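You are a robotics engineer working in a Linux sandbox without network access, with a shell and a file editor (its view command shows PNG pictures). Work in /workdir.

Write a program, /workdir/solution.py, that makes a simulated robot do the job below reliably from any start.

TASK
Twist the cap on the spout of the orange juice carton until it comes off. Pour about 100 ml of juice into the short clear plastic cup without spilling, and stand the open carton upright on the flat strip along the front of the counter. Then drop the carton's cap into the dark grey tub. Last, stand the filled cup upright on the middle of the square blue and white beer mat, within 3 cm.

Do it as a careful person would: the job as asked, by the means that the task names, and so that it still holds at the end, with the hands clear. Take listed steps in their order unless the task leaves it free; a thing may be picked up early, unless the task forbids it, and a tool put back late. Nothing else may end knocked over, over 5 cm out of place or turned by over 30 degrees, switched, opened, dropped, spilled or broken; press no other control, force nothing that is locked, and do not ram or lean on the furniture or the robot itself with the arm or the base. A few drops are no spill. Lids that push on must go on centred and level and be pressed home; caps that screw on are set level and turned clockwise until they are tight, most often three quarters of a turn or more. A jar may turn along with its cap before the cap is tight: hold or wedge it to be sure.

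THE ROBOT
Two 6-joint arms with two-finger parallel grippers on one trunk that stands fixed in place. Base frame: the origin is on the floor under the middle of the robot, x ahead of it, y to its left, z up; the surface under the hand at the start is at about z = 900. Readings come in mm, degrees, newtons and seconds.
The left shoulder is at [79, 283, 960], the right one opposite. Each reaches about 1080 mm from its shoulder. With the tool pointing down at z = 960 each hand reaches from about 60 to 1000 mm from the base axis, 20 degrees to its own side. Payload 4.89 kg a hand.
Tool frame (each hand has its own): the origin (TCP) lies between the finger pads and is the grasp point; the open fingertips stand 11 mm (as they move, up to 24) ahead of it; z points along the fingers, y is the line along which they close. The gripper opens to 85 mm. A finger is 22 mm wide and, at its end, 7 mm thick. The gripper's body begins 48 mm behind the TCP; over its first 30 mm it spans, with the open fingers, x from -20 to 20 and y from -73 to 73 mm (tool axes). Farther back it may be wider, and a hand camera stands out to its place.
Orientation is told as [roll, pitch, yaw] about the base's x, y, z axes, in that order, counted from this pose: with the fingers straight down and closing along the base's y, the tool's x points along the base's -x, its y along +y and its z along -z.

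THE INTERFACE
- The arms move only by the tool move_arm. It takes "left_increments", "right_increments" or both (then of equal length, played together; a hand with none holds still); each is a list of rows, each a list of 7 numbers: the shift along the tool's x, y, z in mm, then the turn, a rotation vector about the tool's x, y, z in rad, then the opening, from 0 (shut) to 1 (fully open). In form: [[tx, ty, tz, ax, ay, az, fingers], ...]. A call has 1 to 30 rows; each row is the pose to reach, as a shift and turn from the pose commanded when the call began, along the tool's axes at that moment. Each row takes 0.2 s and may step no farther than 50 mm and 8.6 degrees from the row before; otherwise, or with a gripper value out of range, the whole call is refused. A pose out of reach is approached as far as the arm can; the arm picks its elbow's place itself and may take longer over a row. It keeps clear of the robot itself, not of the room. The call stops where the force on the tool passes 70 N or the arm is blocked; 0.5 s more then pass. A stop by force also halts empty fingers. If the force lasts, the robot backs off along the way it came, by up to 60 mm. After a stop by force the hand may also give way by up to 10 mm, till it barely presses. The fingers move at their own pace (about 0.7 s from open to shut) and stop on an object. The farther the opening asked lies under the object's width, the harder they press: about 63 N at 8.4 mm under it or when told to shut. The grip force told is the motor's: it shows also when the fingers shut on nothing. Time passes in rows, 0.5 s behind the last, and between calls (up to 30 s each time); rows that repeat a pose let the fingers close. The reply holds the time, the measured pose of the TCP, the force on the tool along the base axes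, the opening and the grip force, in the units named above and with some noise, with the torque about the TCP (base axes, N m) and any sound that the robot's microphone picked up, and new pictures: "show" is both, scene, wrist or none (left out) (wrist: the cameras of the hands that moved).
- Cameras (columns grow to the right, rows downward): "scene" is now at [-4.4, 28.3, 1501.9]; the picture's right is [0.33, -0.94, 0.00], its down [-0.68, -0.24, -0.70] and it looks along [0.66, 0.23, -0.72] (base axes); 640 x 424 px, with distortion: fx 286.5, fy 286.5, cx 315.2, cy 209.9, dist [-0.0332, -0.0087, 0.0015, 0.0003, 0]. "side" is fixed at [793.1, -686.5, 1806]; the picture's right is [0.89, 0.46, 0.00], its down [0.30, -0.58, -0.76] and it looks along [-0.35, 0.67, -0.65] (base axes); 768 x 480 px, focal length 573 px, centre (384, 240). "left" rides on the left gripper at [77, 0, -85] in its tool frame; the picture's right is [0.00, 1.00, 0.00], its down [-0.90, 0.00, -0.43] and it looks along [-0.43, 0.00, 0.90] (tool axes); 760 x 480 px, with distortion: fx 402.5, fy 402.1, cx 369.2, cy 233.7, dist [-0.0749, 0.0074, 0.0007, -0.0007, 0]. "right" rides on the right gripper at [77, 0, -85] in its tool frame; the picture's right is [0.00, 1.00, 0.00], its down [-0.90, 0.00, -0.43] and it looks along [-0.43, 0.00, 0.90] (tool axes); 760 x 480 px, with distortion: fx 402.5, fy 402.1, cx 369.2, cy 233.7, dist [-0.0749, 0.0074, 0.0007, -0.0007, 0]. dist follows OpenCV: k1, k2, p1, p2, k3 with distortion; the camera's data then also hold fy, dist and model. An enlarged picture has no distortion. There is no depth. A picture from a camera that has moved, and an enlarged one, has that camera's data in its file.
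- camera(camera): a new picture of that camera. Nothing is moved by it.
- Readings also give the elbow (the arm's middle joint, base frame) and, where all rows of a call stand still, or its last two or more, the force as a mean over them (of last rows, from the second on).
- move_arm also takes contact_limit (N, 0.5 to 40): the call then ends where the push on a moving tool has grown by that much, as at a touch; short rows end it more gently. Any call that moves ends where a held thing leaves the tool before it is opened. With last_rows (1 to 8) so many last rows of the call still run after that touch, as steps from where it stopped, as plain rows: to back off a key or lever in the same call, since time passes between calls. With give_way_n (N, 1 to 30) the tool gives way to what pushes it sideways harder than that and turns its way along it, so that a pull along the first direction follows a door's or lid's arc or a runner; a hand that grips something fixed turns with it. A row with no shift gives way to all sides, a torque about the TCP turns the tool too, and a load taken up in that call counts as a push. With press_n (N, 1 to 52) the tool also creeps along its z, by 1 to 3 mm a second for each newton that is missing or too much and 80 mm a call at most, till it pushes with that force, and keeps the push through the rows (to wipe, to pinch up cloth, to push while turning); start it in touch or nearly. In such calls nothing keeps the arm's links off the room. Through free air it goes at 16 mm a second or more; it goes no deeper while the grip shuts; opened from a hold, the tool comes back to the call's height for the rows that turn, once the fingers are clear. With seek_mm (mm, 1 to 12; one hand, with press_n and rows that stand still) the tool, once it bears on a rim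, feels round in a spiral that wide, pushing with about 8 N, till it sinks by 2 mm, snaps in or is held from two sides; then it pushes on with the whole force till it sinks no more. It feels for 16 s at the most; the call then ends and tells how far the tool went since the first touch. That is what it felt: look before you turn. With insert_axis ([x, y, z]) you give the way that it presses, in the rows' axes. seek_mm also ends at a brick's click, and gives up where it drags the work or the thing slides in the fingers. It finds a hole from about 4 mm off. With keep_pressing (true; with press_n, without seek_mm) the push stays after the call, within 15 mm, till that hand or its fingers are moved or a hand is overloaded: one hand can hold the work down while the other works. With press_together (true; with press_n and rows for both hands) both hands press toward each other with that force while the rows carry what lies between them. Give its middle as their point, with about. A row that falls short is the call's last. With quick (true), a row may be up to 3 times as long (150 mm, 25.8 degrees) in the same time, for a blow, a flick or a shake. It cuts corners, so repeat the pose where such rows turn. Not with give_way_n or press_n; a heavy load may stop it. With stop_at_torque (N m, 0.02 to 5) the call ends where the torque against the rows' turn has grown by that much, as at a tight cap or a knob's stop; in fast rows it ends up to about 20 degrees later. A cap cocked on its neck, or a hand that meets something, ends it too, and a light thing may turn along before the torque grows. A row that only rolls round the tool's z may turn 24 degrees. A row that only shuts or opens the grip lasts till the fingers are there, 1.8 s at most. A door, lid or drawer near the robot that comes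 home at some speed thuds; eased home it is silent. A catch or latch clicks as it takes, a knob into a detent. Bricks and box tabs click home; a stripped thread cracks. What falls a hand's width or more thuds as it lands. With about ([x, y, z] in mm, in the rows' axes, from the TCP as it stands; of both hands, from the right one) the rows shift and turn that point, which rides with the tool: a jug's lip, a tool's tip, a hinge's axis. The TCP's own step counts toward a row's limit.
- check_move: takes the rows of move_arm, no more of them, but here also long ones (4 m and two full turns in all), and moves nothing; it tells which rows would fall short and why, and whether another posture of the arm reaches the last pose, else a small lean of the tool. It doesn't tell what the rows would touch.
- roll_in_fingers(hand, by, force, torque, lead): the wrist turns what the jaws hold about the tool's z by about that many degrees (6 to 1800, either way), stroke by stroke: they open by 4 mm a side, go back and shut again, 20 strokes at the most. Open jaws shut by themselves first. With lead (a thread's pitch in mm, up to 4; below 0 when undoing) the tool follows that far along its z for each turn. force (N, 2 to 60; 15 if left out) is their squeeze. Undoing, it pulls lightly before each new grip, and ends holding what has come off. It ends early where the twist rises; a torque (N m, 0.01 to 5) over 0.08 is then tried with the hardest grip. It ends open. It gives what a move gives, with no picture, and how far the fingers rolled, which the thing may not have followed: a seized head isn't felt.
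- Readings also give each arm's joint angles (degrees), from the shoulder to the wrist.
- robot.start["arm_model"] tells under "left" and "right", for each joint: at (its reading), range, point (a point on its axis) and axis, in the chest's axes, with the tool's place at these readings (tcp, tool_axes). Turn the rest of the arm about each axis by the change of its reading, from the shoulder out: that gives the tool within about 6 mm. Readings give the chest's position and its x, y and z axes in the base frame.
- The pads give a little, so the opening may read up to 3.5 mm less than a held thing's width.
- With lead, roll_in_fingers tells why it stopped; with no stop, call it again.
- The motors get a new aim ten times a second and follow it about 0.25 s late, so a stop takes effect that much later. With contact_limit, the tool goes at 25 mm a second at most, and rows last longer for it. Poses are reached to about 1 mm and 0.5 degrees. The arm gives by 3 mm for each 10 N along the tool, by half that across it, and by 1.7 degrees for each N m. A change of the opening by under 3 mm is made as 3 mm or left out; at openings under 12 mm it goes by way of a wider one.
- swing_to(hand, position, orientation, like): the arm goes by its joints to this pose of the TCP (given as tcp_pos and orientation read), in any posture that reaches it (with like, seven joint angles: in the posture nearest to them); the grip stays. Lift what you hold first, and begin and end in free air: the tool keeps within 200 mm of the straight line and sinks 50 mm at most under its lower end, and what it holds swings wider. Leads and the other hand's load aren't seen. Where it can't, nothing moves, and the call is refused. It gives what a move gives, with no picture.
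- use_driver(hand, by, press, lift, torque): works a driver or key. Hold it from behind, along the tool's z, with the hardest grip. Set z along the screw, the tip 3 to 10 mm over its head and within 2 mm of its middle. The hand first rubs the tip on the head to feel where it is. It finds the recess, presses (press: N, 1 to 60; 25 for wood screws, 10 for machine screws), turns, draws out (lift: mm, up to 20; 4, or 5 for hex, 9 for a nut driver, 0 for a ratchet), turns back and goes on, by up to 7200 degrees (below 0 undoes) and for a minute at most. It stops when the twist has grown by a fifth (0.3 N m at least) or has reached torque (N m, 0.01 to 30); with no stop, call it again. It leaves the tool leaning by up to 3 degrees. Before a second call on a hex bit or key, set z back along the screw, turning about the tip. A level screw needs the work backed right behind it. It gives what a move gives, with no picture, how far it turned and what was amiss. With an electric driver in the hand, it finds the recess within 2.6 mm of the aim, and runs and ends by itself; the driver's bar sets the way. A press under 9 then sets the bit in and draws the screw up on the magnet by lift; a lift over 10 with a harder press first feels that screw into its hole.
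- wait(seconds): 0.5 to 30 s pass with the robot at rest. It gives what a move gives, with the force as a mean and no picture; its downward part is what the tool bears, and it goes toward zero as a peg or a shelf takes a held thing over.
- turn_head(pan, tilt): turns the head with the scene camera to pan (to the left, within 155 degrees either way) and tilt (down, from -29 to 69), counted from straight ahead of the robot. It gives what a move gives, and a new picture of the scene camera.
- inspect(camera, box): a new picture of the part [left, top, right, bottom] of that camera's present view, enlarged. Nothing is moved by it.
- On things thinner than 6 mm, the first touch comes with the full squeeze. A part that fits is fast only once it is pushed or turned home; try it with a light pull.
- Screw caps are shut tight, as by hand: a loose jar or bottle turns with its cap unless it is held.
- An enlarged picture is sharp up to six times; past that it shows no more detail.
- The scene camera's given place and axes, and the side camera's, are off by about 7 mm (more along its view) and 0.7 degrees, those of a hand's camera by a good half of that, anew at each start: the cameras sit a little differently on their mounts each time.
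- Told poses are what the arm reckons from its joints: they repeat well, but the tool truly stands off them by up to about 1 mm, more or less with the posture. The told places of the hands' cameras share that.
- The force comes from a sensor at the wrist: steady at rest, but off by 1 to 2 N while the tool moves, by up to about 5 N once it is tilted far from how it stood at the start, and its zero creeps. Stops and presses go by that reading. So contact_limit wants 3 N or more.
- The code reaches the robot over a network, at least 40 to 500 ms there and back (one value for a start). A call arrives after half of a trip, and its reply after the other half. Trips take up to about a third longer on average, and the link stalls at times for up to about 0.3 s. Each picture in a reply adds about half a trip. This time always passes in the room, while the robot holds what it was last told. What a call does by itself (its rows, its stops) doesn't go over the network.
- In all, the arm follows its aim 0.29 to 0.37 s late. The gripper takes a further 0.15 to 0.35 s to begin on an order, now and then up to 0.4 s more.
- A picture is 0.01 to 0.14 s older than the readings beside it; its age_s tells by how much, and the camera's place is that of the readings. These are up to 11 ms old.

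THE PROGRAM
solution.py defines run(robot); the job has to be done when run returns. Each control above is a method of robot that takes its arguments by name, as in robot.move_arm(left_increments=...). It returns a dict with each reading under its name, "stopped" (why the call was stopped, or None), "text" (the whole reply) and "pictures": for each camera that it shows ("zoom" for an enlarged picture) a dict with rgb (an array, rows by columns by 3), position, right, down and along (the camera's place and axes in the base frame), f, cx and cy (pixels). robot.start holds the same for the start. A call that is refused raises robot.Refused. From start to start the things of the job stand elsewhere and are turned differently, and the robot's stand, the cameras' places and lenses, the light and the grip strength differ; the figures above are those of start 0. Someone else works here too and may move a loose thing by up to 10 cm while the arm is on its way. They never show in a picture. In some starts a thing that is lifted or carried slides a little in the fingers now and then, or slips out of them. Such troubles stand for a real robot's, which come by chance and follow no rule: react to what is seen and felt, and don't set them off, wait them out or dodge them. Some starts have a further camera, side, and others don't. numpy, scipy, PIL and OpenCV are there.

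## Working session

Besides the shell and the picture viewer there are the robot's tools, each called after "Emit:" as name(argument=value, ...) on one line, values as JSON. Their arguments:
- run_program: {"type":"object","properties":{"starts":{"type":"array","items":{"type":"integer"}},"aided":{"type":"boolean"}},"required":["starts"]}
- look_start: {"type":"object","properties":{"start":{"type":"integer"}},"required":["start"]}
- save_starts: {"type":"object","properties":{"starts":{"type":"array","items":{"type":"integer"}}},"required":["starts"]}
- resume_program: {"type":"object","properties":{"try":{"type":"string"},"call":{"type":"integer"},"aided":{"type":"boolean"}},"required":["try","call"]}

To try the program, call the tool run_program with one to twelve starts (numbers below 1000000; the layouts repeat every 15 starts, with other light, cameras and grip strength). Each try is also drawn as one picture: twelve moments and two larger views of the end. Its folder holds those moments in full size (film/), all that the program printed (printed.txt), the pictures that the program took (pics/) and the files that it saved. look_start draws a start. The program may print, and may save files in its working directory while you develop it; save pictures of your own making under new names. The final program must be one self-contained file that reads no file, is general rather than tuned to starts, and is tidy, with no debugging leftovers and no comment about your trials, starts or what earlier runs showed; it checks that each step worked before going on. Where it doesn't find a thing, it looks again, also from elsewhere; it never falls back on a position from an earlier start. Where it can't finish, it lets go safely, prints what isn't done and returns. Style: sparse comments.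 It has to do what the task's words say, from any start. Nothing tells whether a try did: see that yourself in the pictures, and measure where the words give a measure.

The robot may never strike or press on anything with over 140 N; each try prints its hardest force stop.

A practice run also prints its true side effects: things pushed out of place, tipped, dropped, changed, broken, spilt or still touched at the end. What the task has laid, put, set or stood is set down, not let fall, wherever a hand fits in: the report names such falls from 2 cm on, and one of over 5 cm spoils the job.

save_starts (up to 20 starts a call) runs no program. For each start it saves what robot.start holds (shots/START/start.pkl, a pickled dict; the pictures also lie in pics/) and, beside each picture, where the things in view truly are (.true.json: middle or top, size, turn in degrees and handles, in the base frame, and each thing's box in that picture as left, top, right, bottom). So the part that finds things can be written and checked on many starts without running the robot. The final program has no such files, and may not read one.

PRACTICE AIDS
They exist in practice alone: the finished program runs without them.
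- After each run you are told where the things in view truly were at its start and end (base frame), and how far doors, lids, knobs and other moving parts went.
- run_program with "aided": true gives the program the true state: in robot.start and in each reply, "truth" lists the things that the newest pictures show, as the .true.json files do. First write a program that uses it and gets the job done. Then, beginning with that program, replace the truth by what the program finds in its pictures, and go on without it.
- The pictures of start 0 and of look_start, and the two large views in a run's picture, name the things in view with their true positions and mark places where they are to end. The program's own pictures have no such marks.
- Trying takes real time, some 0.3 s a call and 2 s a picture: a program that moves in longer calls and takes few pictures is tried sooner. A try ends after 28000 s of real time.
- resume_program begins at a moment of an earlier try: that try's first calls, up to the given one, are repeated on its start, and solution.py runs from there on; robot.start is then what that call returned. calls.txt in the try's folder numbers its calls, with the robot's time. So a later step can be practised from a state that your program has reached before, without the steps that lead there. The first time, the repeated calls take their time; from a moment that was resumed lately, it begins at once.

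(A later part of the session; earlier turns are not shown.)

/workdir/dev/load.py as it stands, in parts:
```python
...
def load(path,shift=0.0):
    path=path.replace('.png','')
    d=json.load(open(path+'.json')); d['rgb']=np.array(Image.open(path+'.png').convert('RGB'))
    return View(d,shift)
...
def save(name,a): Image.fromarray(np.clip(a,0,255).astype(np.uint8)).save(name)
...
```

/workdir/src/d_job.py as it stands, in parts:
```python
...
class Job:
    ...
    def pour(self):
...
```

View /tmp/ends.png

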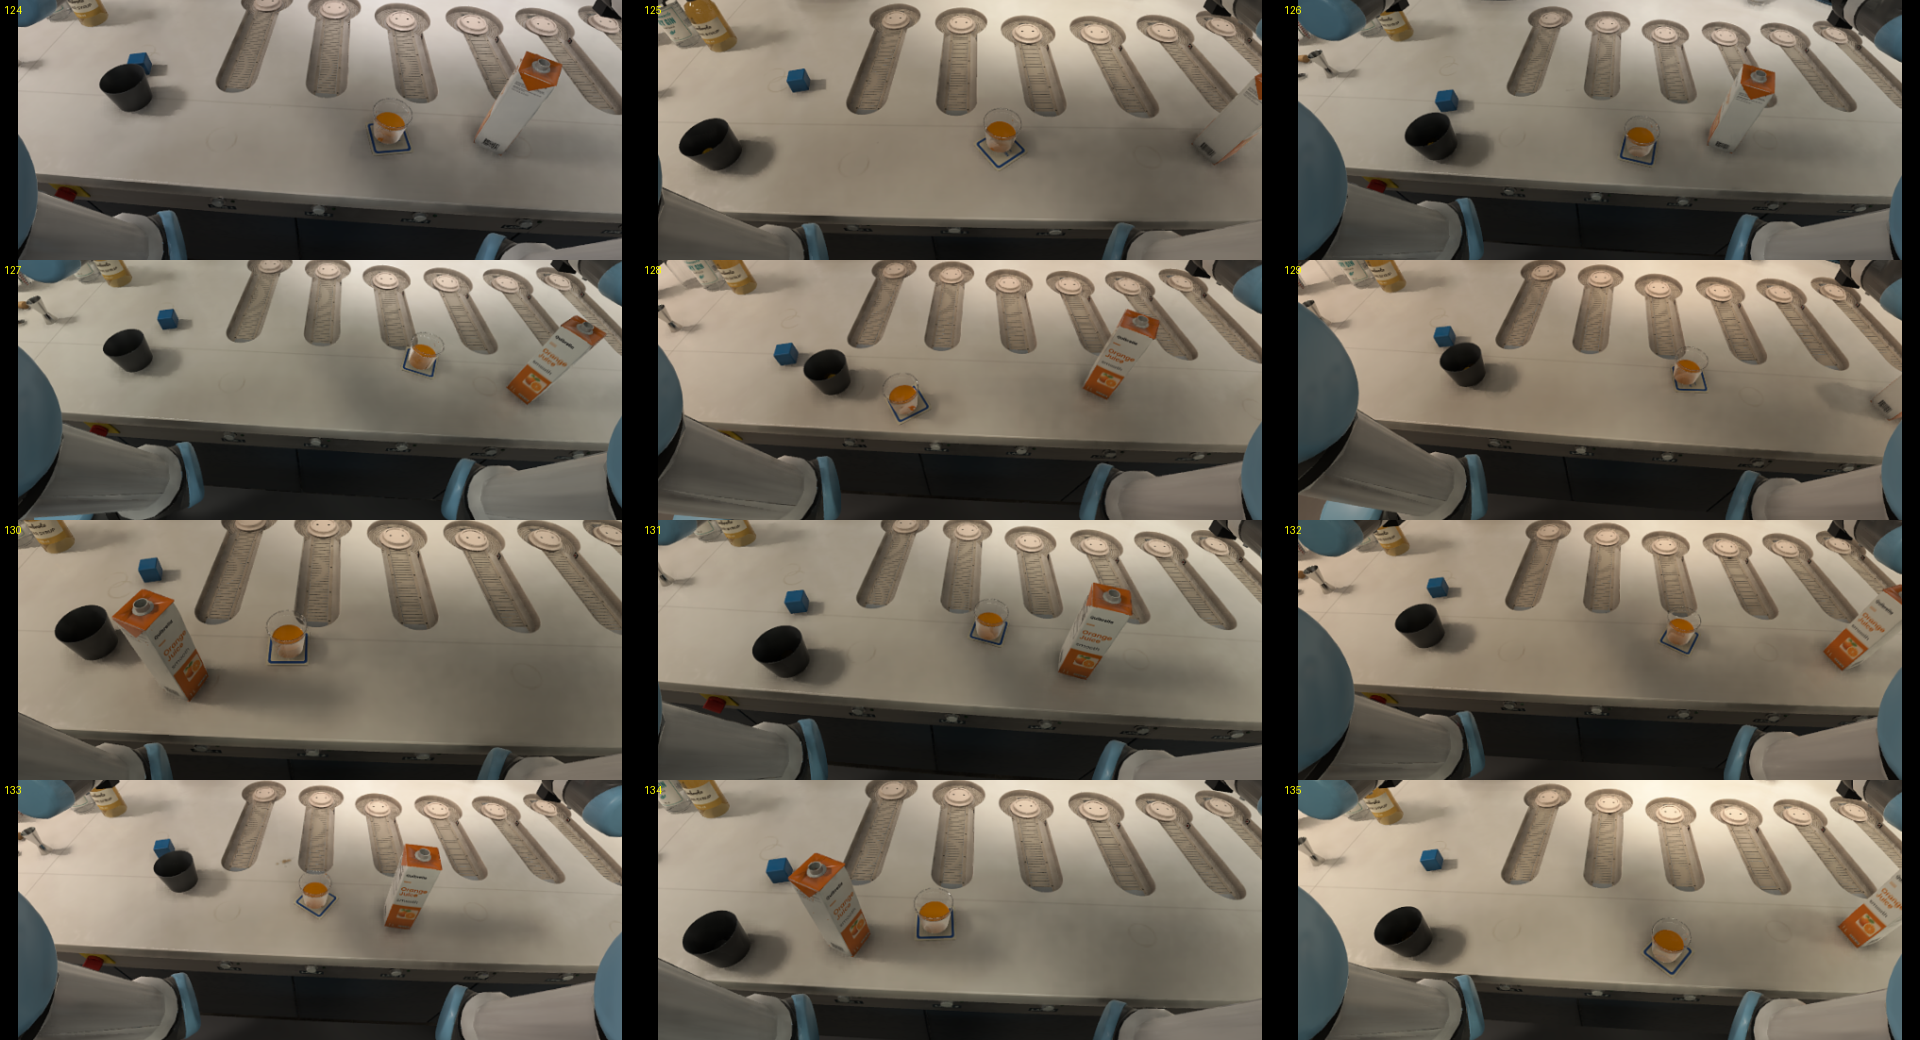

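```bash
cd /workdir; python3 - <<'E'
import glob
from PIL import Image, ImageDraw
fs=sorted(glob.glob('/workdir/runs/033_start133/film/*.png'))
m=Image.new('RGB',(1280,480))
for i,f in enumerate([fs[1],fs[-1]]):
    im=Image.open(f).convert('RGB').crop((200,110,360,230)).resize((640,480),Image.LANCZOS)
    ImageDraw.Draw(im).text((4,4),f.split('/')[-1],fill=(255,0,0)); m.paste(im,(i*640,0))
m.save('/tmp/spot.png')
E
for d in runs/033_start*; do echo -n "${d: -3} "; awk '{c=substr($4,1,1); if($4=="camera")c="C"; if($4=="check_move")c="k"; if($4=="roll_in_fingers")c="|R|"; printf "%s",c}' $d/calls.txt; echo; done; grep -n "def unscrew" -A95 solution.py
```

```text
124 tkmkmtissCtikmmmmmCCmmmmmmCmmCCiiiiiiikmmmmCmmmmmmmmmkmsikmmmm|R|mmkmmkmmmCimmmmimmimimimimimimimimimimimimimimimimimimimimimimimimwimCmmmmmmmmmmmkmCkmkmkmmmmkmkmCsikmmmmCCmmmmmCmmmkmi
125 tkmskmsCskmmmmmmmmkmsCkmmmmmCCmmmmmCmmCCiiiiiiikmmmmCmmmmmmmmmmmkmsikmmmm|R|mmkmmkmmmCimmmimmimimimimimimimimimimimimimimimimimimimimimimimimimimimimimimimimimimimimimwimCmmmmmmmmmmmmmmkmCkmkmkmmmmkmkmCikmmmmCCmmmmmCmmmkmi
126 tkmskmsCkmmmmmCCmmmmmCmmCCiiiiiiikmmmmCmmmmmmmmmmkmsikmmmm|R|mmkmmkmmmCimmmimmimimimimimimimimimimimimimimimimimimimimimimwimCmmmmmmmmmmkmCkmkmkmmmmkmkmCsikmmmmCCmmmmCmmmkmi
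127 tkmskmsCkmmmmmCCmmmmmCmmCCiiiiiiikmmmmCmmmmmmmmmkmsikmmmm|R|mmkmmkmmCimmmmmmimmimimimimimimimimimimimimimimimimimimimimimimimimimimimimimwimCmmmmmmmmmmmmmkmCkmkmkmmmmkmkmCsikmmmmCCmmmmmmCmmmkmi
128 tkmskmsCkmmmmmCCmmmmmmCmmCCiiiiiiiikmmmmCmmmmmmmmmkmsikmmmm|R|mmkmmkmmmCimmmmimmimimimimimimimimimimimimimimimimimimimimimimimimimimimwimCmmmmmmmmmmmkmCkmkmkmmmmkmkmCikmmmmCCmmmCmmmkmi
129 tkmkmtissCtikmmmmmCCmmmmmmCmmCCiiiiiiiikmmmmCmmmmmmmmmkmsikmmmm|R|mmkmmkmmmCimmmmimmimimimimimimimimimimimimimimimimimimimimwiimimimimimimimimimwimCmmmmmmmmmmmmmmmmmmmmkmCkmkmkmmmmkmkmCikmmmmCCmmmmmmmCmmmkmi
130 tkmskmsCkmmmmmCCmmmmmmCmmCCiiiiiiikmmmmCmmmmmmmmkmsikmmmm|R|mmkmmkmmCimmmmmmmimmimimimimimimimimimimimimimimimimimimimimimimimimimwimCmmmmmmmmmmmmkmCkmkmkmmmmkmkmCikmmmmCCmmmmCmmmkmi
131 tkmskmsCkmmmmmCCmmmmmmCmmCCiiiiiiikmmmmCmmmmmmmmmkmsikmmmm|R|mmkmmkmmCimmmmmimmimimimimimimimimimimimimimimimimimimimimwimCmmmmmmmmmmkmCkmkmkmmmmkmkmCsikmmmmCCmmmmCmmmkmi
132 tkmskmsCkmmmmmCCmmmmmCmmCCiiiiiiikmmmmCmmmmmmmmmkmsikmmmm|R|mmkmmkmmCimmmmimmimimimimimimimimimimimimimimimimimimimimimimimimwimCmmmmmmmmmmmmmmkmCkmkmkmmmmkmkmCsikmmmmCCmmmmmCmmmkmi
133 tkmskmsCkmmmmmCCmmmmmmmmCmmCCiiiiiiikmmmmCmmmmmmmmmmkmsikmmmm|R|mmkmmkmmmCimmmmmimmimimimimimimimimimimimimimimimimimimimimimimimwimCmmmmmmmmmkmCkmkmkmmmmkmkmCsikmmmmCCmmmCmmmkmi
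134 tkmskmsCkmmmmmCCmmmmmmmCmmCCiiiiiiikmmmmCmmmmmmmmkmsikmmmm|R|mmkmmkmmCimmmmmimmimimimimimimimimimimimimimimimimimimimimimimimimimimimimwimCmmmmmmmmmmmkmCkmkmkmmmmkmkmCikmmmmCCmmmmCmmmkmi
135 tkmskmsCkmmmmmCCmmmmmCmmCCiiiiiiikmmmmCmmmmmmmmkmsikmmmm|R|mmkmmkmmCimmmmmimmimimimimimimimimimimimimimimimimimimimimimimimwimCmmmmmmmmmmmmmmkmCkmkmkmmmmkmkmCsikmmmmCCmmmmmmCmmmkmi
1474:    def unscrew(self):
1475-        if not self.opened:
1476-            self.twist_cap()
1477-            self.opened = True
1478-        if self.left.held or self.pick_cap():
1479-            self.park_cap()
1480-
1481-    def pour(self):
1482-        arm = self.right
1483-        self.take_carton()
1484-        if self.carton_slid() > 12:
1485-            self.bench_carton()
1486-        cup = next(self.cup_guesses(), None)
1487-        if cup is None:
1488-            raise Trouble('the cup is not to be seen')
1489-        self.cup = cup
1490-        yaw, cost = self.best_yaw(arm, cup, lambda _, a: [self.pour_pose(a, t) for t in (0, 40, 90)],
1491-                                  self.posts(['carton', 'cup']))
1492-        if cost > 4000:
1493-            raise Trouble('there is no room to pour')
1494-        routes, beside = self.carton_routes(), self.pour_pose(yaw, 0)[0]
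1495-        way = routes.best(1000 * (apart(routes.places, beside) + abs(routes.yaws - yaw)))
1496-        way[-1] = *beside[:2], yaw
1497-        self.carry_carton(way)
1498-        self.aimed = False
1499-        try:
1500-            self.watch_cup()
1501-            self.tilt_carton(yaw, FIRST_TILT / 2)
1502-            self.tilt_carton(yaw, FIRST_TILT)
1503-            for _ in range(3):
1504-                if self.poured > WANTED_ML - 8:
1505-                    break
1506-                self.dose(yaw)
1507-                self.tilt_carton(yaw, self.tilt - 6)
1508-                self.call('wait', seconds=1.5)
1509-                self.watch_cup()
1510-        finally:
1511-            self.aimed = False
1512-            if arm.held:
1513-                self.tilt_carton(yaw, 0.0)
1514-        print(f'Poured about {self.poured:.0f} ml.')
1515-
1516-    def put_carton_back(self):
1517-        """Stand the carton on the strip, clear of the cup's way to the mat."""
1518-        arm = self.right
1519-        self.take_carton()
1520-        self.look_round()
1521-        server, poses = self.plan_serving(self.posts(['cup', 'carton']))
1522-        swept = server.model(poses, SIDE)[0].reshape(-1, 4)
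1523-        swept = swept[swept[:, 2] - swept[:, 3] < COUNTER + SPOUT_TOP + 20]
1524-
1525-        def access(places, yaws):
1526-            spare = (apart(places[:, None], swept) - swept[:, 3]).min(1) - CARTON_RADIUS
1527-            cost = self.access_cost(arm, carton_way_in(places, yaws), self.posts(['carton']))
1528-            return cost + 4 * np.maximum(90 - spare, 0)
1529-
1530-        routes = self.carton_routes()
1531-        near = sum(np.maximum(220 - apart(routes.places, thing), 0) for thing in (self.mat, self.tub))
1532-        self.carry_carton(routes.best(self.strip_cost(routes.places, STRIP_DEPTH / 2) + 2 * near, access))
1533-        self.lower_carton()
1534-        self.back_off(arm)
1535-        arm.go(carton_way_in(self.carton, self.carton_yaw)[0], speed=120, show='wrist')
1536-        self.sight_carton()
1537-        if abs(self.depth(self.carton) - STRIP_DEPTH / 2) > STRIP_DEPTH / 2 - CARTON_RADIUS:
1538-            raise Trouble('the carton does not stand on the strip')
1539-        self.rest(arm)
1540-
1541-    def bin_cap(self):
1542-        arm = self.left
1543-        arm.check_hold()
1544-        if not arm.held and self.cap_in_tub():
1545-            return
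1546-        self.tub_before = None
1547-        self.look_round()
1548-        if not arm.held and not self.pick_cap():
1549-            raise Trouble('the fallen cap cannot be found or reached')
1550-        axes, _ = self.best_top(arm, self.tub, 85, self.posts(['tub']))
1551-        self.hover_over_tub(axes, 70)
1552-        self.lookout = self.tub - axes @ [45, 0, 75], axes
1553-        self.tub_before = self.tub_floor()
1554-        if self.hover_over_tub(axes, 35) > 10:
1555-            raise Trouble('the tub has been moved')
1556-        if arm.shift(-38 * UP, touch=4) and arm.pose[0][2] > COUNTER + TUB_HEIGHT + 12:
1557-            arm.shift(50 * UP)
1558-            raise Trouble("the hand met the tub's rim")
1559-        arm.release(40)
1560-        arm.shift(70 * UP, speed=120)
1561-        if not self.cap_in_tub():
1562-            raise Trouble('the cap is not to be seen in the tub')
1563-
1564-    def serve_cup(self):
1565-        for arm in (self.left, self.right):
1566-            if not arm.held:
1567-                self.rest(arm)
1568-        self.look_round()
1569-        arm = next((a for a in (self.left, self.right) if a.held), None) or self.plan_serving(self.posts(['cup']))[0]
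```

View /tmp/spot.png

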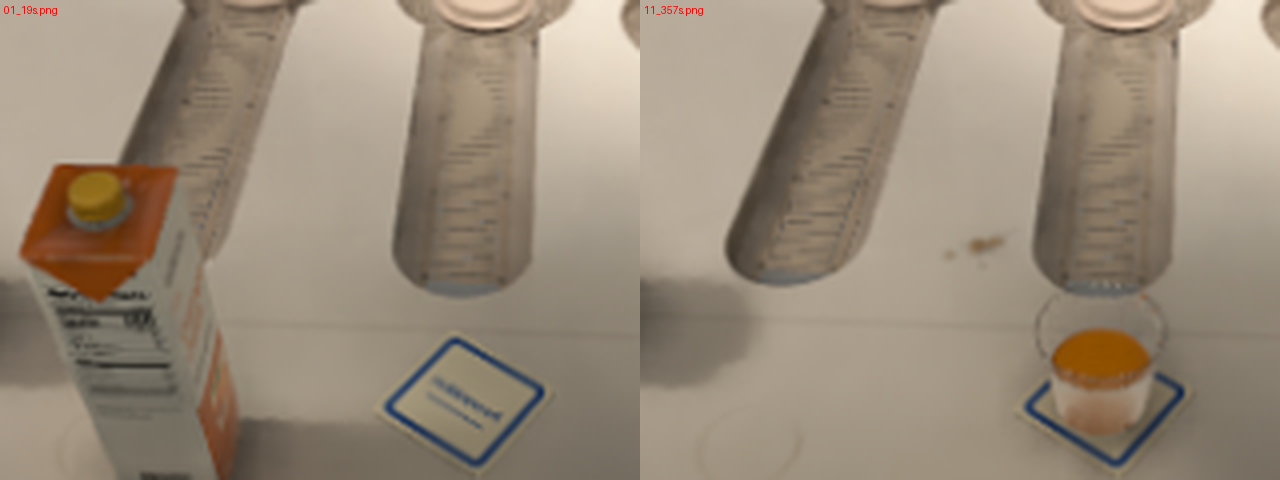

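View /workdir/runs/033_start125/film.png

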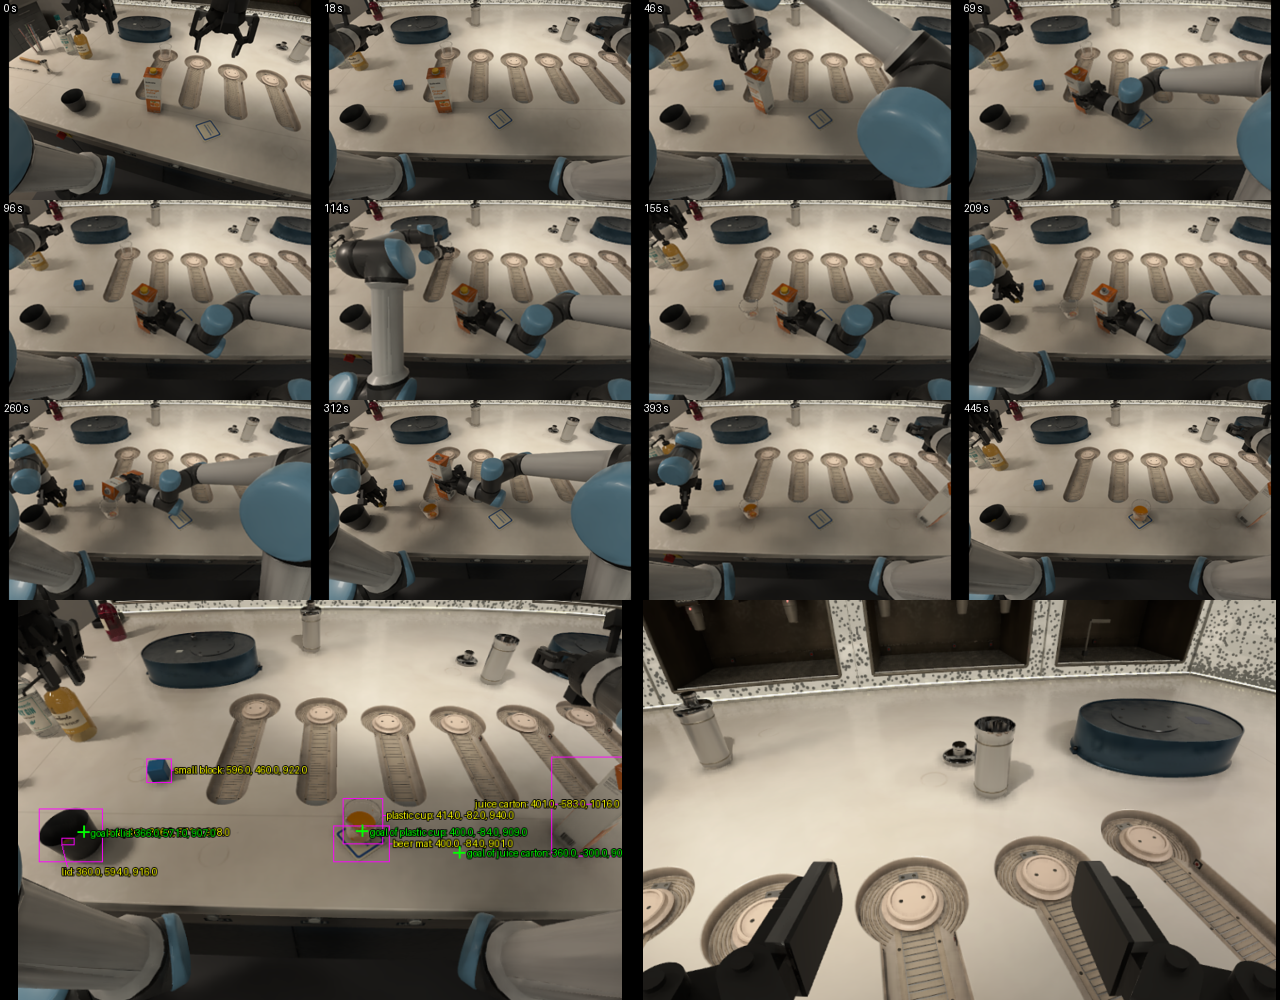

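```bash
cd /workdir; ls runs/033_start133/pics | grep png | tr '\n' ' '; sed -n 70,135p runs/033_start133/calls.txt | tr '\n' ';'; grep -n "def pour_pose" -A125 solution.py; sed -n 1,60p solution.py
```

```text
000_left.png 000_right.png 000_scene.png 000_side.png 001_scene.png 010_scene.png 012_right.png 014_scene.png 019_right.png 020_scene.png 021_right.png 022_right.png 024_right.png 026_right.png 027_right.png 029_right.png 030_right.png 033_right.png 037_right.png 038_scene.png 039_zoom.png 040_zoom.png 041_zoom.png 042_zoom.png 043_zoom.png 044_zoom.png 045_zoom.png 048_left.png 049_left.png 054_left.png 057_left.png 058_left.png 061_left.png 062_left.png 063_left.png 068_left.png 073_zoom.png 076_left.png 093_right.png 094_zoom.png 095_right.png 096_right.png 098_right.png 099_right.png 101_right.png 102_zoom.png 103_right.png 104_right.png 105_zoom.png 106_right.png 107_zoom.png 108_right.png 110_zoom.png 111_right.png 112_zoom.png 113_right.png 114_zoom.png 115_right.png 116_zoom.png 117_right.png 118_zoom.png 119_right.png 120_zoom.png 121_right.png 122_zoom.png 124_right.png 125_zoom.png 126_right.png 127_zoom.png 128_right.png 129_zoom.png 130_right.png 131_zoom.png 132_right.png 133_zoom.png 134_right.png 135_zoom.png 136_right.png 137_zoom.png 139_right.png 140_zoom.png 141_right.png 142_zoom.png 143_right.png 144_zoom.png 145_right.png 146_zoom.png 147_right.png 148_zoom.png 149_right.png 150_zoom.png 151_right.png 152_zoom.png 153_right.png 156_zoom.png 157_right.png 158_scene.png 159_right.png 160_right.png 162_right.png 163_right.png 164_right.png 169_right.png 172_scene.png 174_left.png 176_left.png 178_left.png 183_left.png 187_scene.png 189_zoom.png 191_left.png 192_left.png 196_scene.png 197_left.png 199_left.png 200_left.png 201_scene.png 204_left.png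 207_zoom.png 70 177.5 s move_arm;71 179.9 s move_arm;72 180.1 s camera;73 180.6 s inspect;74 183.5 s move_arm;75 187.6 s move_arm;76 192.4 s move_arm;77 198.4 s move_arm;78 200.2 s move_arm;79 200.7 s inspect;80 203.4 s move_arm;81 206.1 s move_arm;82 206.6 s inspect;83 207.9 s move_arm;84 208.4 s inspect;85 209.9 s move_arm;86 210.3 s inspect;87 211.6 s move_arm;88 212.1 s inspect;89 213.3 s move_arm;90 214.1 s inspect;91 215.3 s move_arm;92 215.7 s inspect;93 217.0 s move_arm;94 217.4 s inspect;95 218.6 s move_arm;96 219.2 s inspect;97 220.4 s move_arm;98 220.9 s inspect;99 222.2 s move_arm;100 222.6 s inspect;101 223.8 s move_arm;102 224.3 s inspect;103 225.6 s move_arm;104 226.0 s inspect;105 227.2 s move_arm;106 227.7 s inspect;107 228.9 s move_arm;108 229.4 s inspect;109 230.6 s move_arm;110 231.1 s inspect;111 232.4 s move_arm;112 232.8 s inspect;113 234.0 s move_arm;114 234.6 s inspect;115 235.8 s move_arm;116 236.2 s inspect;117 237.5 s move_arm;118 238.0 s inspect;119 239.2 s move_arm;120 239.8 s inspect;121 241.2 s move_arm;122 241.6 s inspect;123 242.9 s move_arm;124 243.3 s inspect;125 244.5 s move_arm;126 245.0 s inspect;127 246.4 s move_arm;128 248.9 s wait;129 249.2 s inspect;130 254.5 s move_arm;131 255.0 s camera;132 263.6 s move_arm;133 269.5 s move_arm;134 273.7 s move_arm;135 277.6 s move_arm;1371:    def pour_pose(self, yaw, tilt):
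1372-        """The hand's pose with the lip over the cup, as low as the carton clears the cup and the counter."""
1373-        axes = turn(toward(yaw), -tilt) @ side_axes(yaw)
1374-        lip = self.seat.place([SPOUT_TOP - CARTON_GRIP, -SPOUT_RADIUS, 0])
1375-        underside = self.seat.place([[h - CARTON_GRIP, -CARTON_HALF, z] for h in np.linspace(0, CARTON_TOP, 60)
1376-                                     for z in (-CARTON_HALF, 0, CARTON_HALF)])
1377-        aim = over(self.cup, 0) + toward(yaw - 90) * np.interp(tilt, [0, 35], [115, 10])
1378-        underside = aim + (underside - lip) @ axes.T
1379-        floor = COUNTER + CARRY + CUP_HEIGHT * ramp(apart(underside, self.cup), CUP_RIM + 25, CUP_RIM + 8)
1380-        return aim + (floor - underside[:, 2]).max() * UP - axes @ lip, axes
1381-
1382-    def tilt_carton(self, yaw, tilt, spin=18.0):
1383-        if not self.aimed:
1384-            self.tilt = math.degrees(math.acos(min(self.right.pose[1][2, 0], 1.0)))
1385-        count = math.ceil(abs(tilt - self.tilt) / (spin * ROW_TIME) + 1e-6)
1386-        poses = [self.pour_pose(yaw, t) for t in np.linspace(self.tilt, tilt, count + 1)]
1387-        self.right.go(*poses[1:], show='wrist', start=poses[0] if count == 1 and self.aimed else None)
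1388-        self.tilt = tilt
1389-        before = self.seat.state
1390-        slid = self.carton_slid()
1391-        self.aimed = np.abs(self.seat.state - before).max() < 1.5
1392-        if self.aimed:
1393-            self.seat.state = before
1394-        return slid
1395-
1396-    def watch_cup(self):
1397-        """The depth of the juice in the cup, which has to stand where it stood."""
1398-        view = self.zoom(over(self.cup, 55), 60)
1399-        found = find_cups(view, self.cup, 12, least=0.18)
1400-        if not found or apart(found[0][0], self.cup) > 8:
1401-            raise Trouble('the cup has been moved')
1402-        depth = juice_depth(view, self.cup)
1403-        self.poured = juice_ml(depth)
1404-        return depth
1405-
1406-    def dose(self, yaw):
1407-        """Keep a thin stream running, by the rise of the juice, till enough is in the cup or on its way."""
1408-        def head(flow):
1409-            return (max(flow, 0.0) / 2.1) ** 0.6
1410-
1411-        self.watch_cup()
1412-        past = [(self.readings['clock'], self.poured)]
1413-        step = 1.2
1414-        while self.tilt < 105:
1415-            if self.tilt_carton(yaw, self.tilt + step) > 45:
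1416-                raise Trouble('the carton has slid in the fingers')
1417-            wet = self.watch_cup() > -20
1418-            clock = self.readings['clock']
1419-            cycle = clock - past[-1][0]
1420-            then, before = next((p for p in reversed(past) if clock - p[0] > 3.0), past[0])
1421-            flow = max(self.poured - before, 0.0) / (clock - then)
1422-            past.append((clock, self.poured))
1423-            if self.poured + flow * (2.3 + cycle / 2) >= WANTED_ML:
1424-                return
1425-            wanted = np.clip((WANTED_ML - self.poured) / 6, 2.0, 5.0)
1426-            step = np.clip(0.04 * flow * cycle + 0.6 * (head(wanted) - head(flow)), -0.5, 1.2)
1427-            if not wet:
1428-                step = np.interp(self.tilt, [FIRST_TILT, 72], [4.0, 1.2])
1429-        raise Trouble('no more juice comes')
1430-
1431-    # ------------------------------------------------------------ the steps
1432-
1433-    def survey(self):
1434-        for arm in (self.left, self.right):
1435-            arm.calibrate()
1436-        self.scene()
1437-        self.face(over((500, 50), 0))
1438-        self.front = self.search("counter's edge", find_front)
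1439-        self.carton, self.carton_yaw = self.search('standing carton', find_carton)
1440-        self.look_round()
1441-        for arm in (self.left, self.right):
1442-            self.rest(arm, SIDE)
1443-        self.look_round()
1444-        if self.tub is None:
1445-            self.tub = self.search('tub', find_tub)
1446-        if self.mat is None:
1447-            self.mat = self.search('beer mat', find_mat)
1448-
1449-    def ready_carton(self):
1450-        self.take_carton()
1451-        self.look_round()
1452-        self.bench_carton()
1453-
1454-    def fetch_cup(self):
1455-        """Bring the cup to an even place in full view, where the right hand can pour into it."""
1456-        arm = self.left
1457-        self.look_round()
1458-        self.take_cup(arm)
1459-        routes = self.cup_routes(arm)
1460-        places = routes.places
1461-        span = apart(places, self.right.base)
1462-        blind = hidden(self.head.eye, over(places, 40), self.blinds()[len(arm.balls):] + [0, 0, 0, CUP_RIM])
1463-        cost = (np.maximum(span - 780, 0) + 10 * np.maximum(span - 900, 0) + 3 * np.maximum(600 - span, 0)
1464-                + 4 * np.maximum(60 - self.free_round(places), 0) + 5000 * (self.free_round(places) < 38)
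1465-                + 2 * np.maximum(190 - apart(places, self.carton), 0)
1466-                + 3 * np.maximum(170 - apart(places, self.mat), 0) + 300 * blind)
1467-        self.carry_cup(arm, routes.best(cost, lambda *at: self.access_cost(arm, cup_way_in(*at), self.posts(['cup']))))
1468-        self.stand_cup(arm)
1469-        self.rest(arm, DOWN)
1470-        found = find_cups(self.zoom(self.cup, 90), self.cup, 35, least=0.3)
1471-        if found:
1472-            self.tie_scene(found[0][0], self.cup)
1473-
1474-    def unscrew(self):
1475-        if not self.opened:
1476-            self.twist_cap()
1477-            self.opened = True
1478-        if self.left.held or self.pick_cap():
1479-            self.park_cap()
1480-
1481-    def pour(self):
1482-        arm = self.right
1483-        self.take_carton()
1484-        if self.carton_slid() > 12:
1485-            self.bench_carton()
1486-        cup = next(self.cup_guesses(), None)
1487-        if cup is None:
1488-            raise Trouble('the cup is not to be seen')
1489-        self.cup = cup
1490-        yaw, cost = self.best_yaw(arm, cup, lambda _, a: [self.pour_pose(a, t) for t in (0, 40, 90)],
1491-                                  self.posts(['carton', 'cup']))
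1492-        if cost > 4000:
1493-            raise Trouble('there is no room to pour')
1494-        routes, beside = self.carton_routes(), self.pour_pose(yaw, 0)[0]
1495-        way = routes.best(1000 * (apart(routes.places, beside) + abs(routes.yaws - yaw)))
1496-        way[-1] = *beside[:2], yaw
"""Open the juice carton, pour 100 ml into the cup, bin the cap and serve the cup on the beer mat.

Lengths are in mm and angles in degrees, in the base frame unless said otherwise.
"""
import itertools
import math

import cv2
import numpy as np
from scipy import ndimage, optimize, sparse
from scipy.sparse.csgraph import dijkstra
from scipy.spatial.transform import Rotation

COUNTER = 900.0
STRIP_DEPTH = 240.0
CARTON_HALF, CARTON_TOP, SPOUT_TOP, SPOUT_RADIUS = 34.5, 222.5, 233.0, 11.0
CAP_RADIUS, CAP_HEIGHT, CAP_MIDDLE = 13.5, 11.0, 231.0
CUP_HEIGHT, CUP_RIM = 75.0, 40.5
CUP_FLOOR, CUP_FLOOR_RADIUS, CUP_FLARE = 1.0, 27.5, 0.14
TUB_RADIUS, TUB_HEIGHT = 51.0, 75.0
MAT_HALF, MAT_FRAME, MAT_THICK = 47.0, 41.0, 2.0
WANTED_ML = 100.0

UP = np.array([0.0, 0.0, 1.0])
TOOL_DOWN = np.diag([-1.0, 1.0, -1.0])


class Trouble(Exception):
    """A step that cannot be finished."""


# ---------------------------------------------------------------- geometry

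def unit(v):
    v = np.asarray(v, float)
    return v / np.linalg.norm(v, axis=-1, keepdims=True)


def toward(yaw):
    a = np.radians(yaw)
    return np.stack([np.cos(a), np.sin(a), np.zeros_like(a)], -1)


def bearing(v):
    return np.degrees(np.arctan2(v[..., 1], v[..., 0]))


def wrap(angle, period=360.0):
    return (angle + period / 2) % period - period / 2


def over(place, height):
    """The point that high above the counter at a place."""
    return np.asarray(place, float)[..., :2] @ np.eye(2, 3) + (COUNTER + height) * UP


def apart(a, b):
    return np.linalg.norm(np.asarray(a)[..., :2] - np.asarray(b)[..., :2], axis=-1)
```

View /workdir/runs/033_start133/film.png

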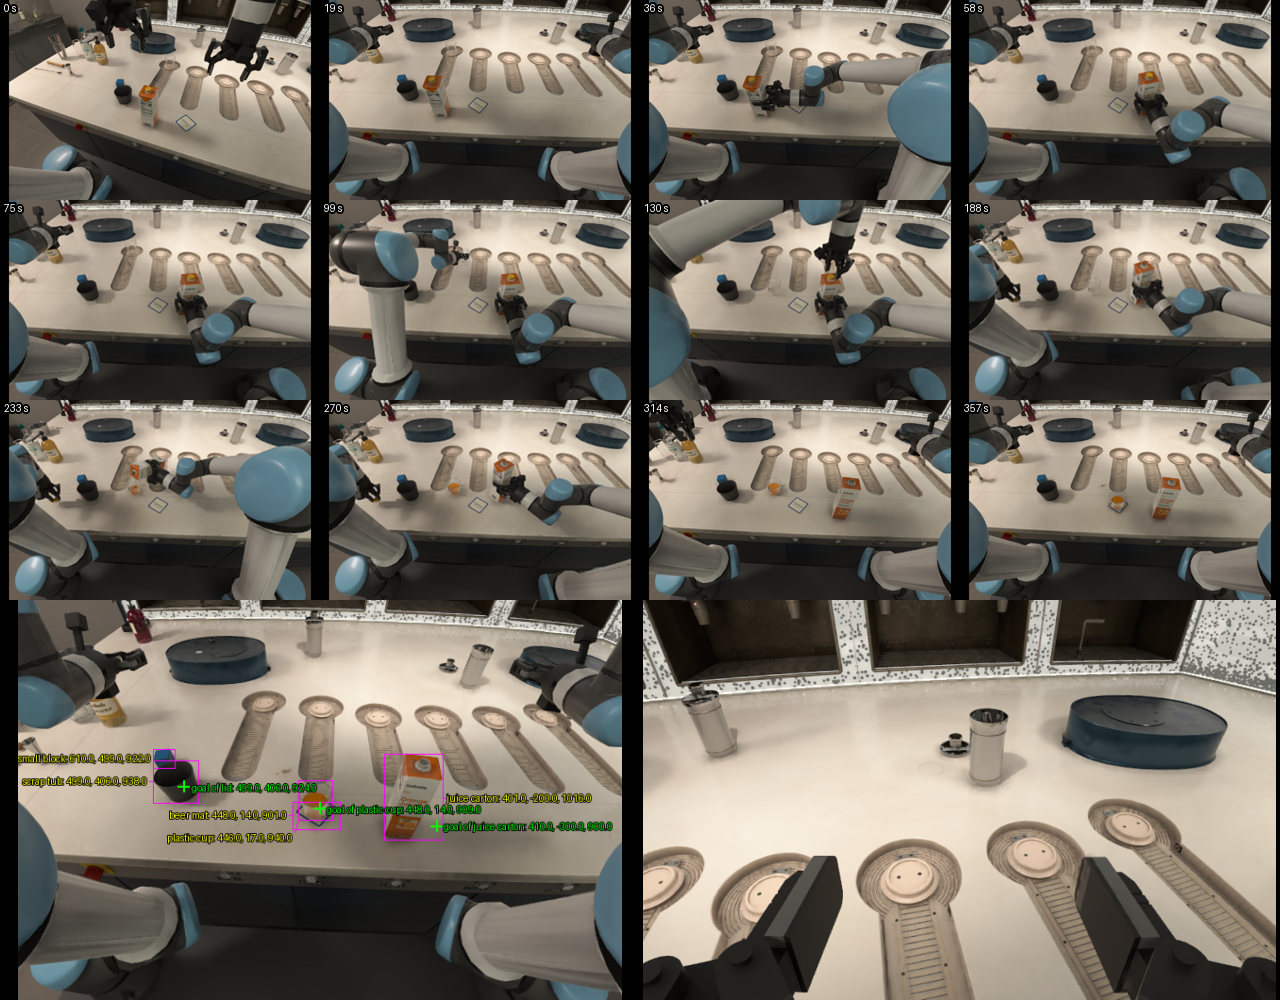

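```bash
cd /workdir; python3 - <<'E'
import glob
from PIL import Image, ImageDraw
fs=[f for f in sorted(glob.glob('/workdir/runs/033_start133/pics/*_zoom.png')) if 100<int(f.split('/')[-1][:3])<160]
m=Image.new('RGB',(7*270,4*270))
for i,f in enumerate(fs):
    im=Image.open(f).convert('RGB'); im.thumbnail((270,270))
    ImageDraw.Draw(im).text((4,4),f.split('/')[-1],fill=(255,0,0)); m.paste(im,((i%7)*270,(i//7)*270))
m.save('/tmp/pour.png')
E
```

```text
(no output)
```

View /tmp/pour.png

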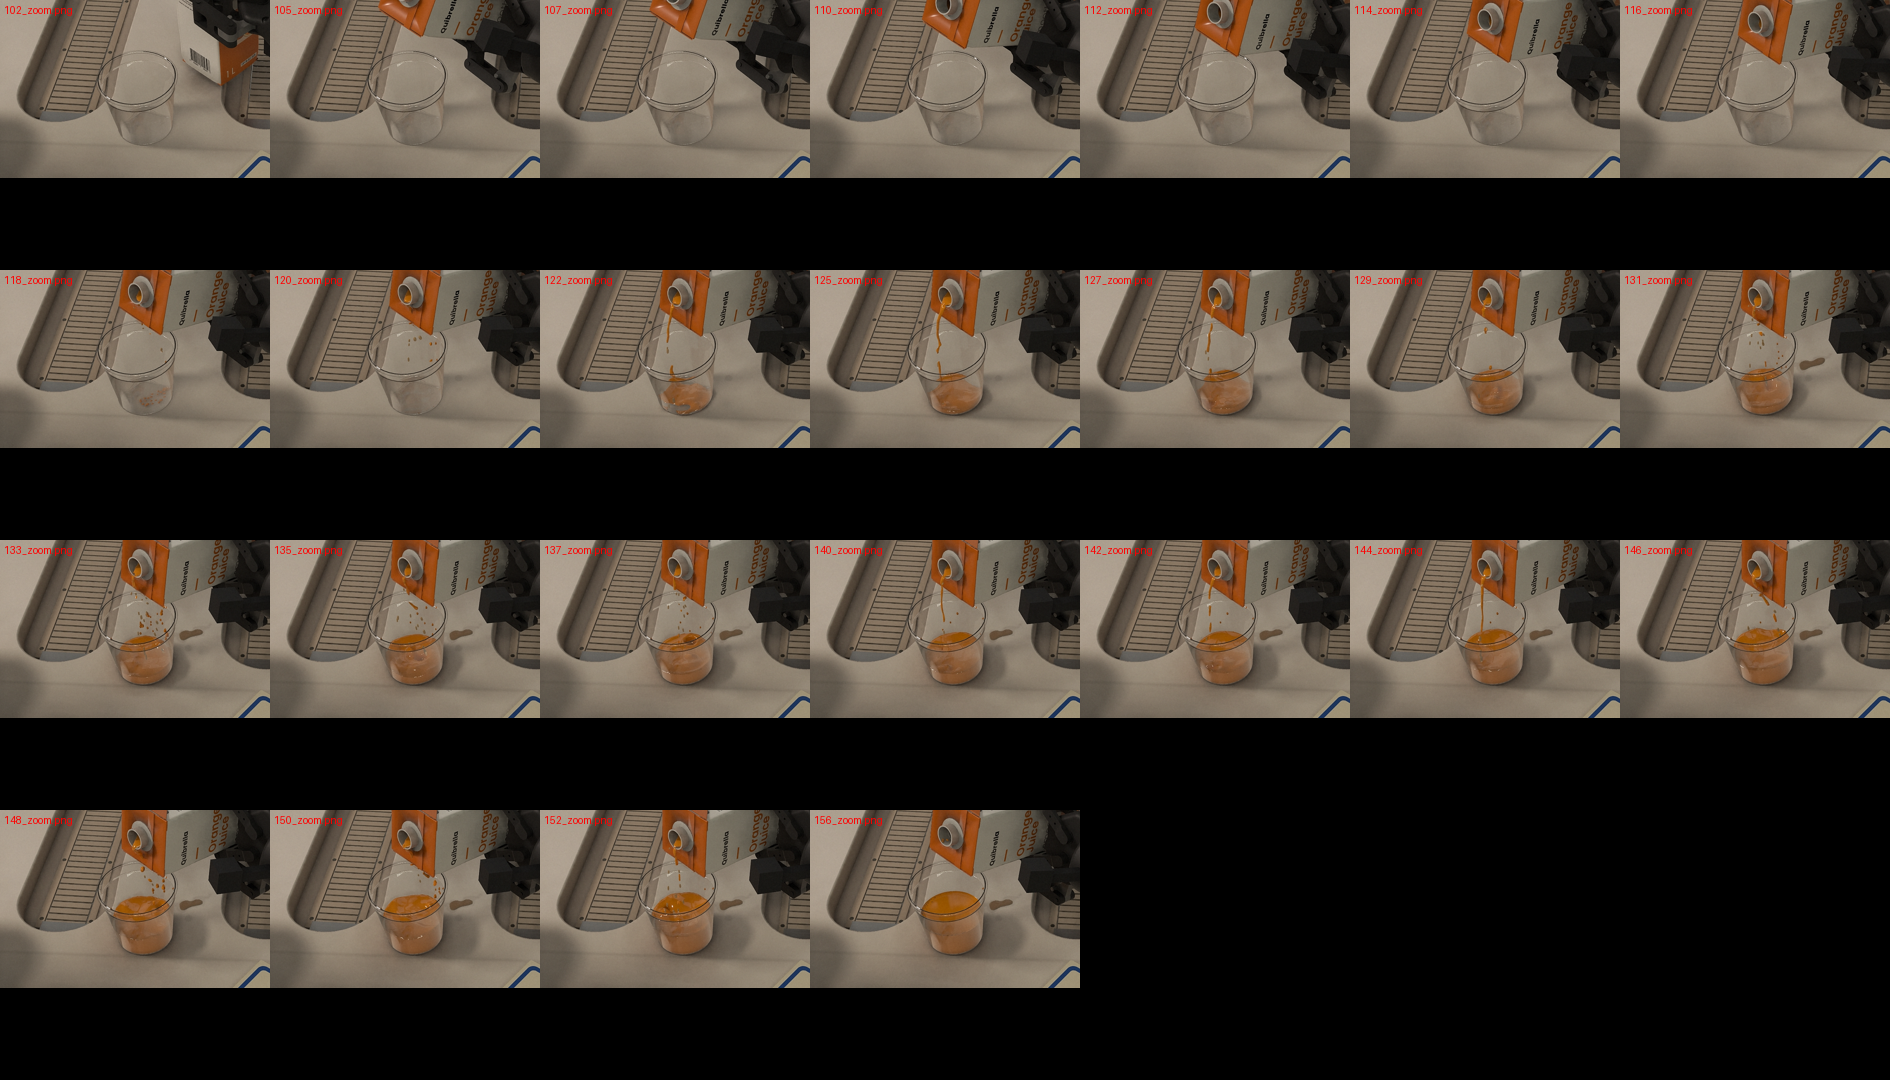

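```bash
cd /workdir; cat > dev/envelope.py <<'E'
import glob,sys,json
import numpy as np
from PIL import Image, ImageDraw
ds=sorted(d for p in sys.argv[1:] for d in glob.glob(f'/workdir/runs/{p}*'))
W,H=470,400
m=Image.new('RGB',(4*W,((len(ds)+3)//4)*H))
for i,d in enumerate(ds):
    groups={}
    for f in sorted(glob.glob(d+'/pics/*_zoom.png')):
        j=json.load(open(f[:-4]+'.json'))
        k=np.array([j['cx'],j['cy'],j['f']/10]+[1000*a for a in j['along']])
        key=next((g for g in groups if np.abs(np.array(g)-k).max()<8),tuple(k))
        groups.setdefault(key,[]).append(f)
    fs=max(groups.values(),key=len)
    size=Image.open(fs[-1]).size
    A=np.stack([np.asarray(Image.open(f).convert('RGB').resize(size)).astype(float) for f in fs])
    sat=(A[...,0]-A[...,2])/(A.sum(-1)+60)
    h,w=sat.shape[1:]
    wet=(sat[:,int(.6*h):int(.8*h),int(.42*w):int(.6*w)]-sat[0,int(.6*h):int(.8*h),int(.42*w):int(.6*w)]>0.06).mean((1,2))
    s=int(np.argmax(wet>0.02))
    A,sat=A[s:],sat[s:]
    out=np.take_along_axis(A,sat.argmax(0)[None,...,None],0)[0]
    im=Image.fromarray(out.astype('uint8')).crop((int(.12*w),0,int(.9*w),h)).resize((W,H))
    ImageDraw.Draw(im).text((4,4),f'{d[-3:]} {len(A)}',fill=(255,0,0)); m.paste(im,((i%4)*W,(i//4)*H))
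m.save('/tmp/env.png')
E
python3 dev/envelope.py 033
```

```text
(no output)
```

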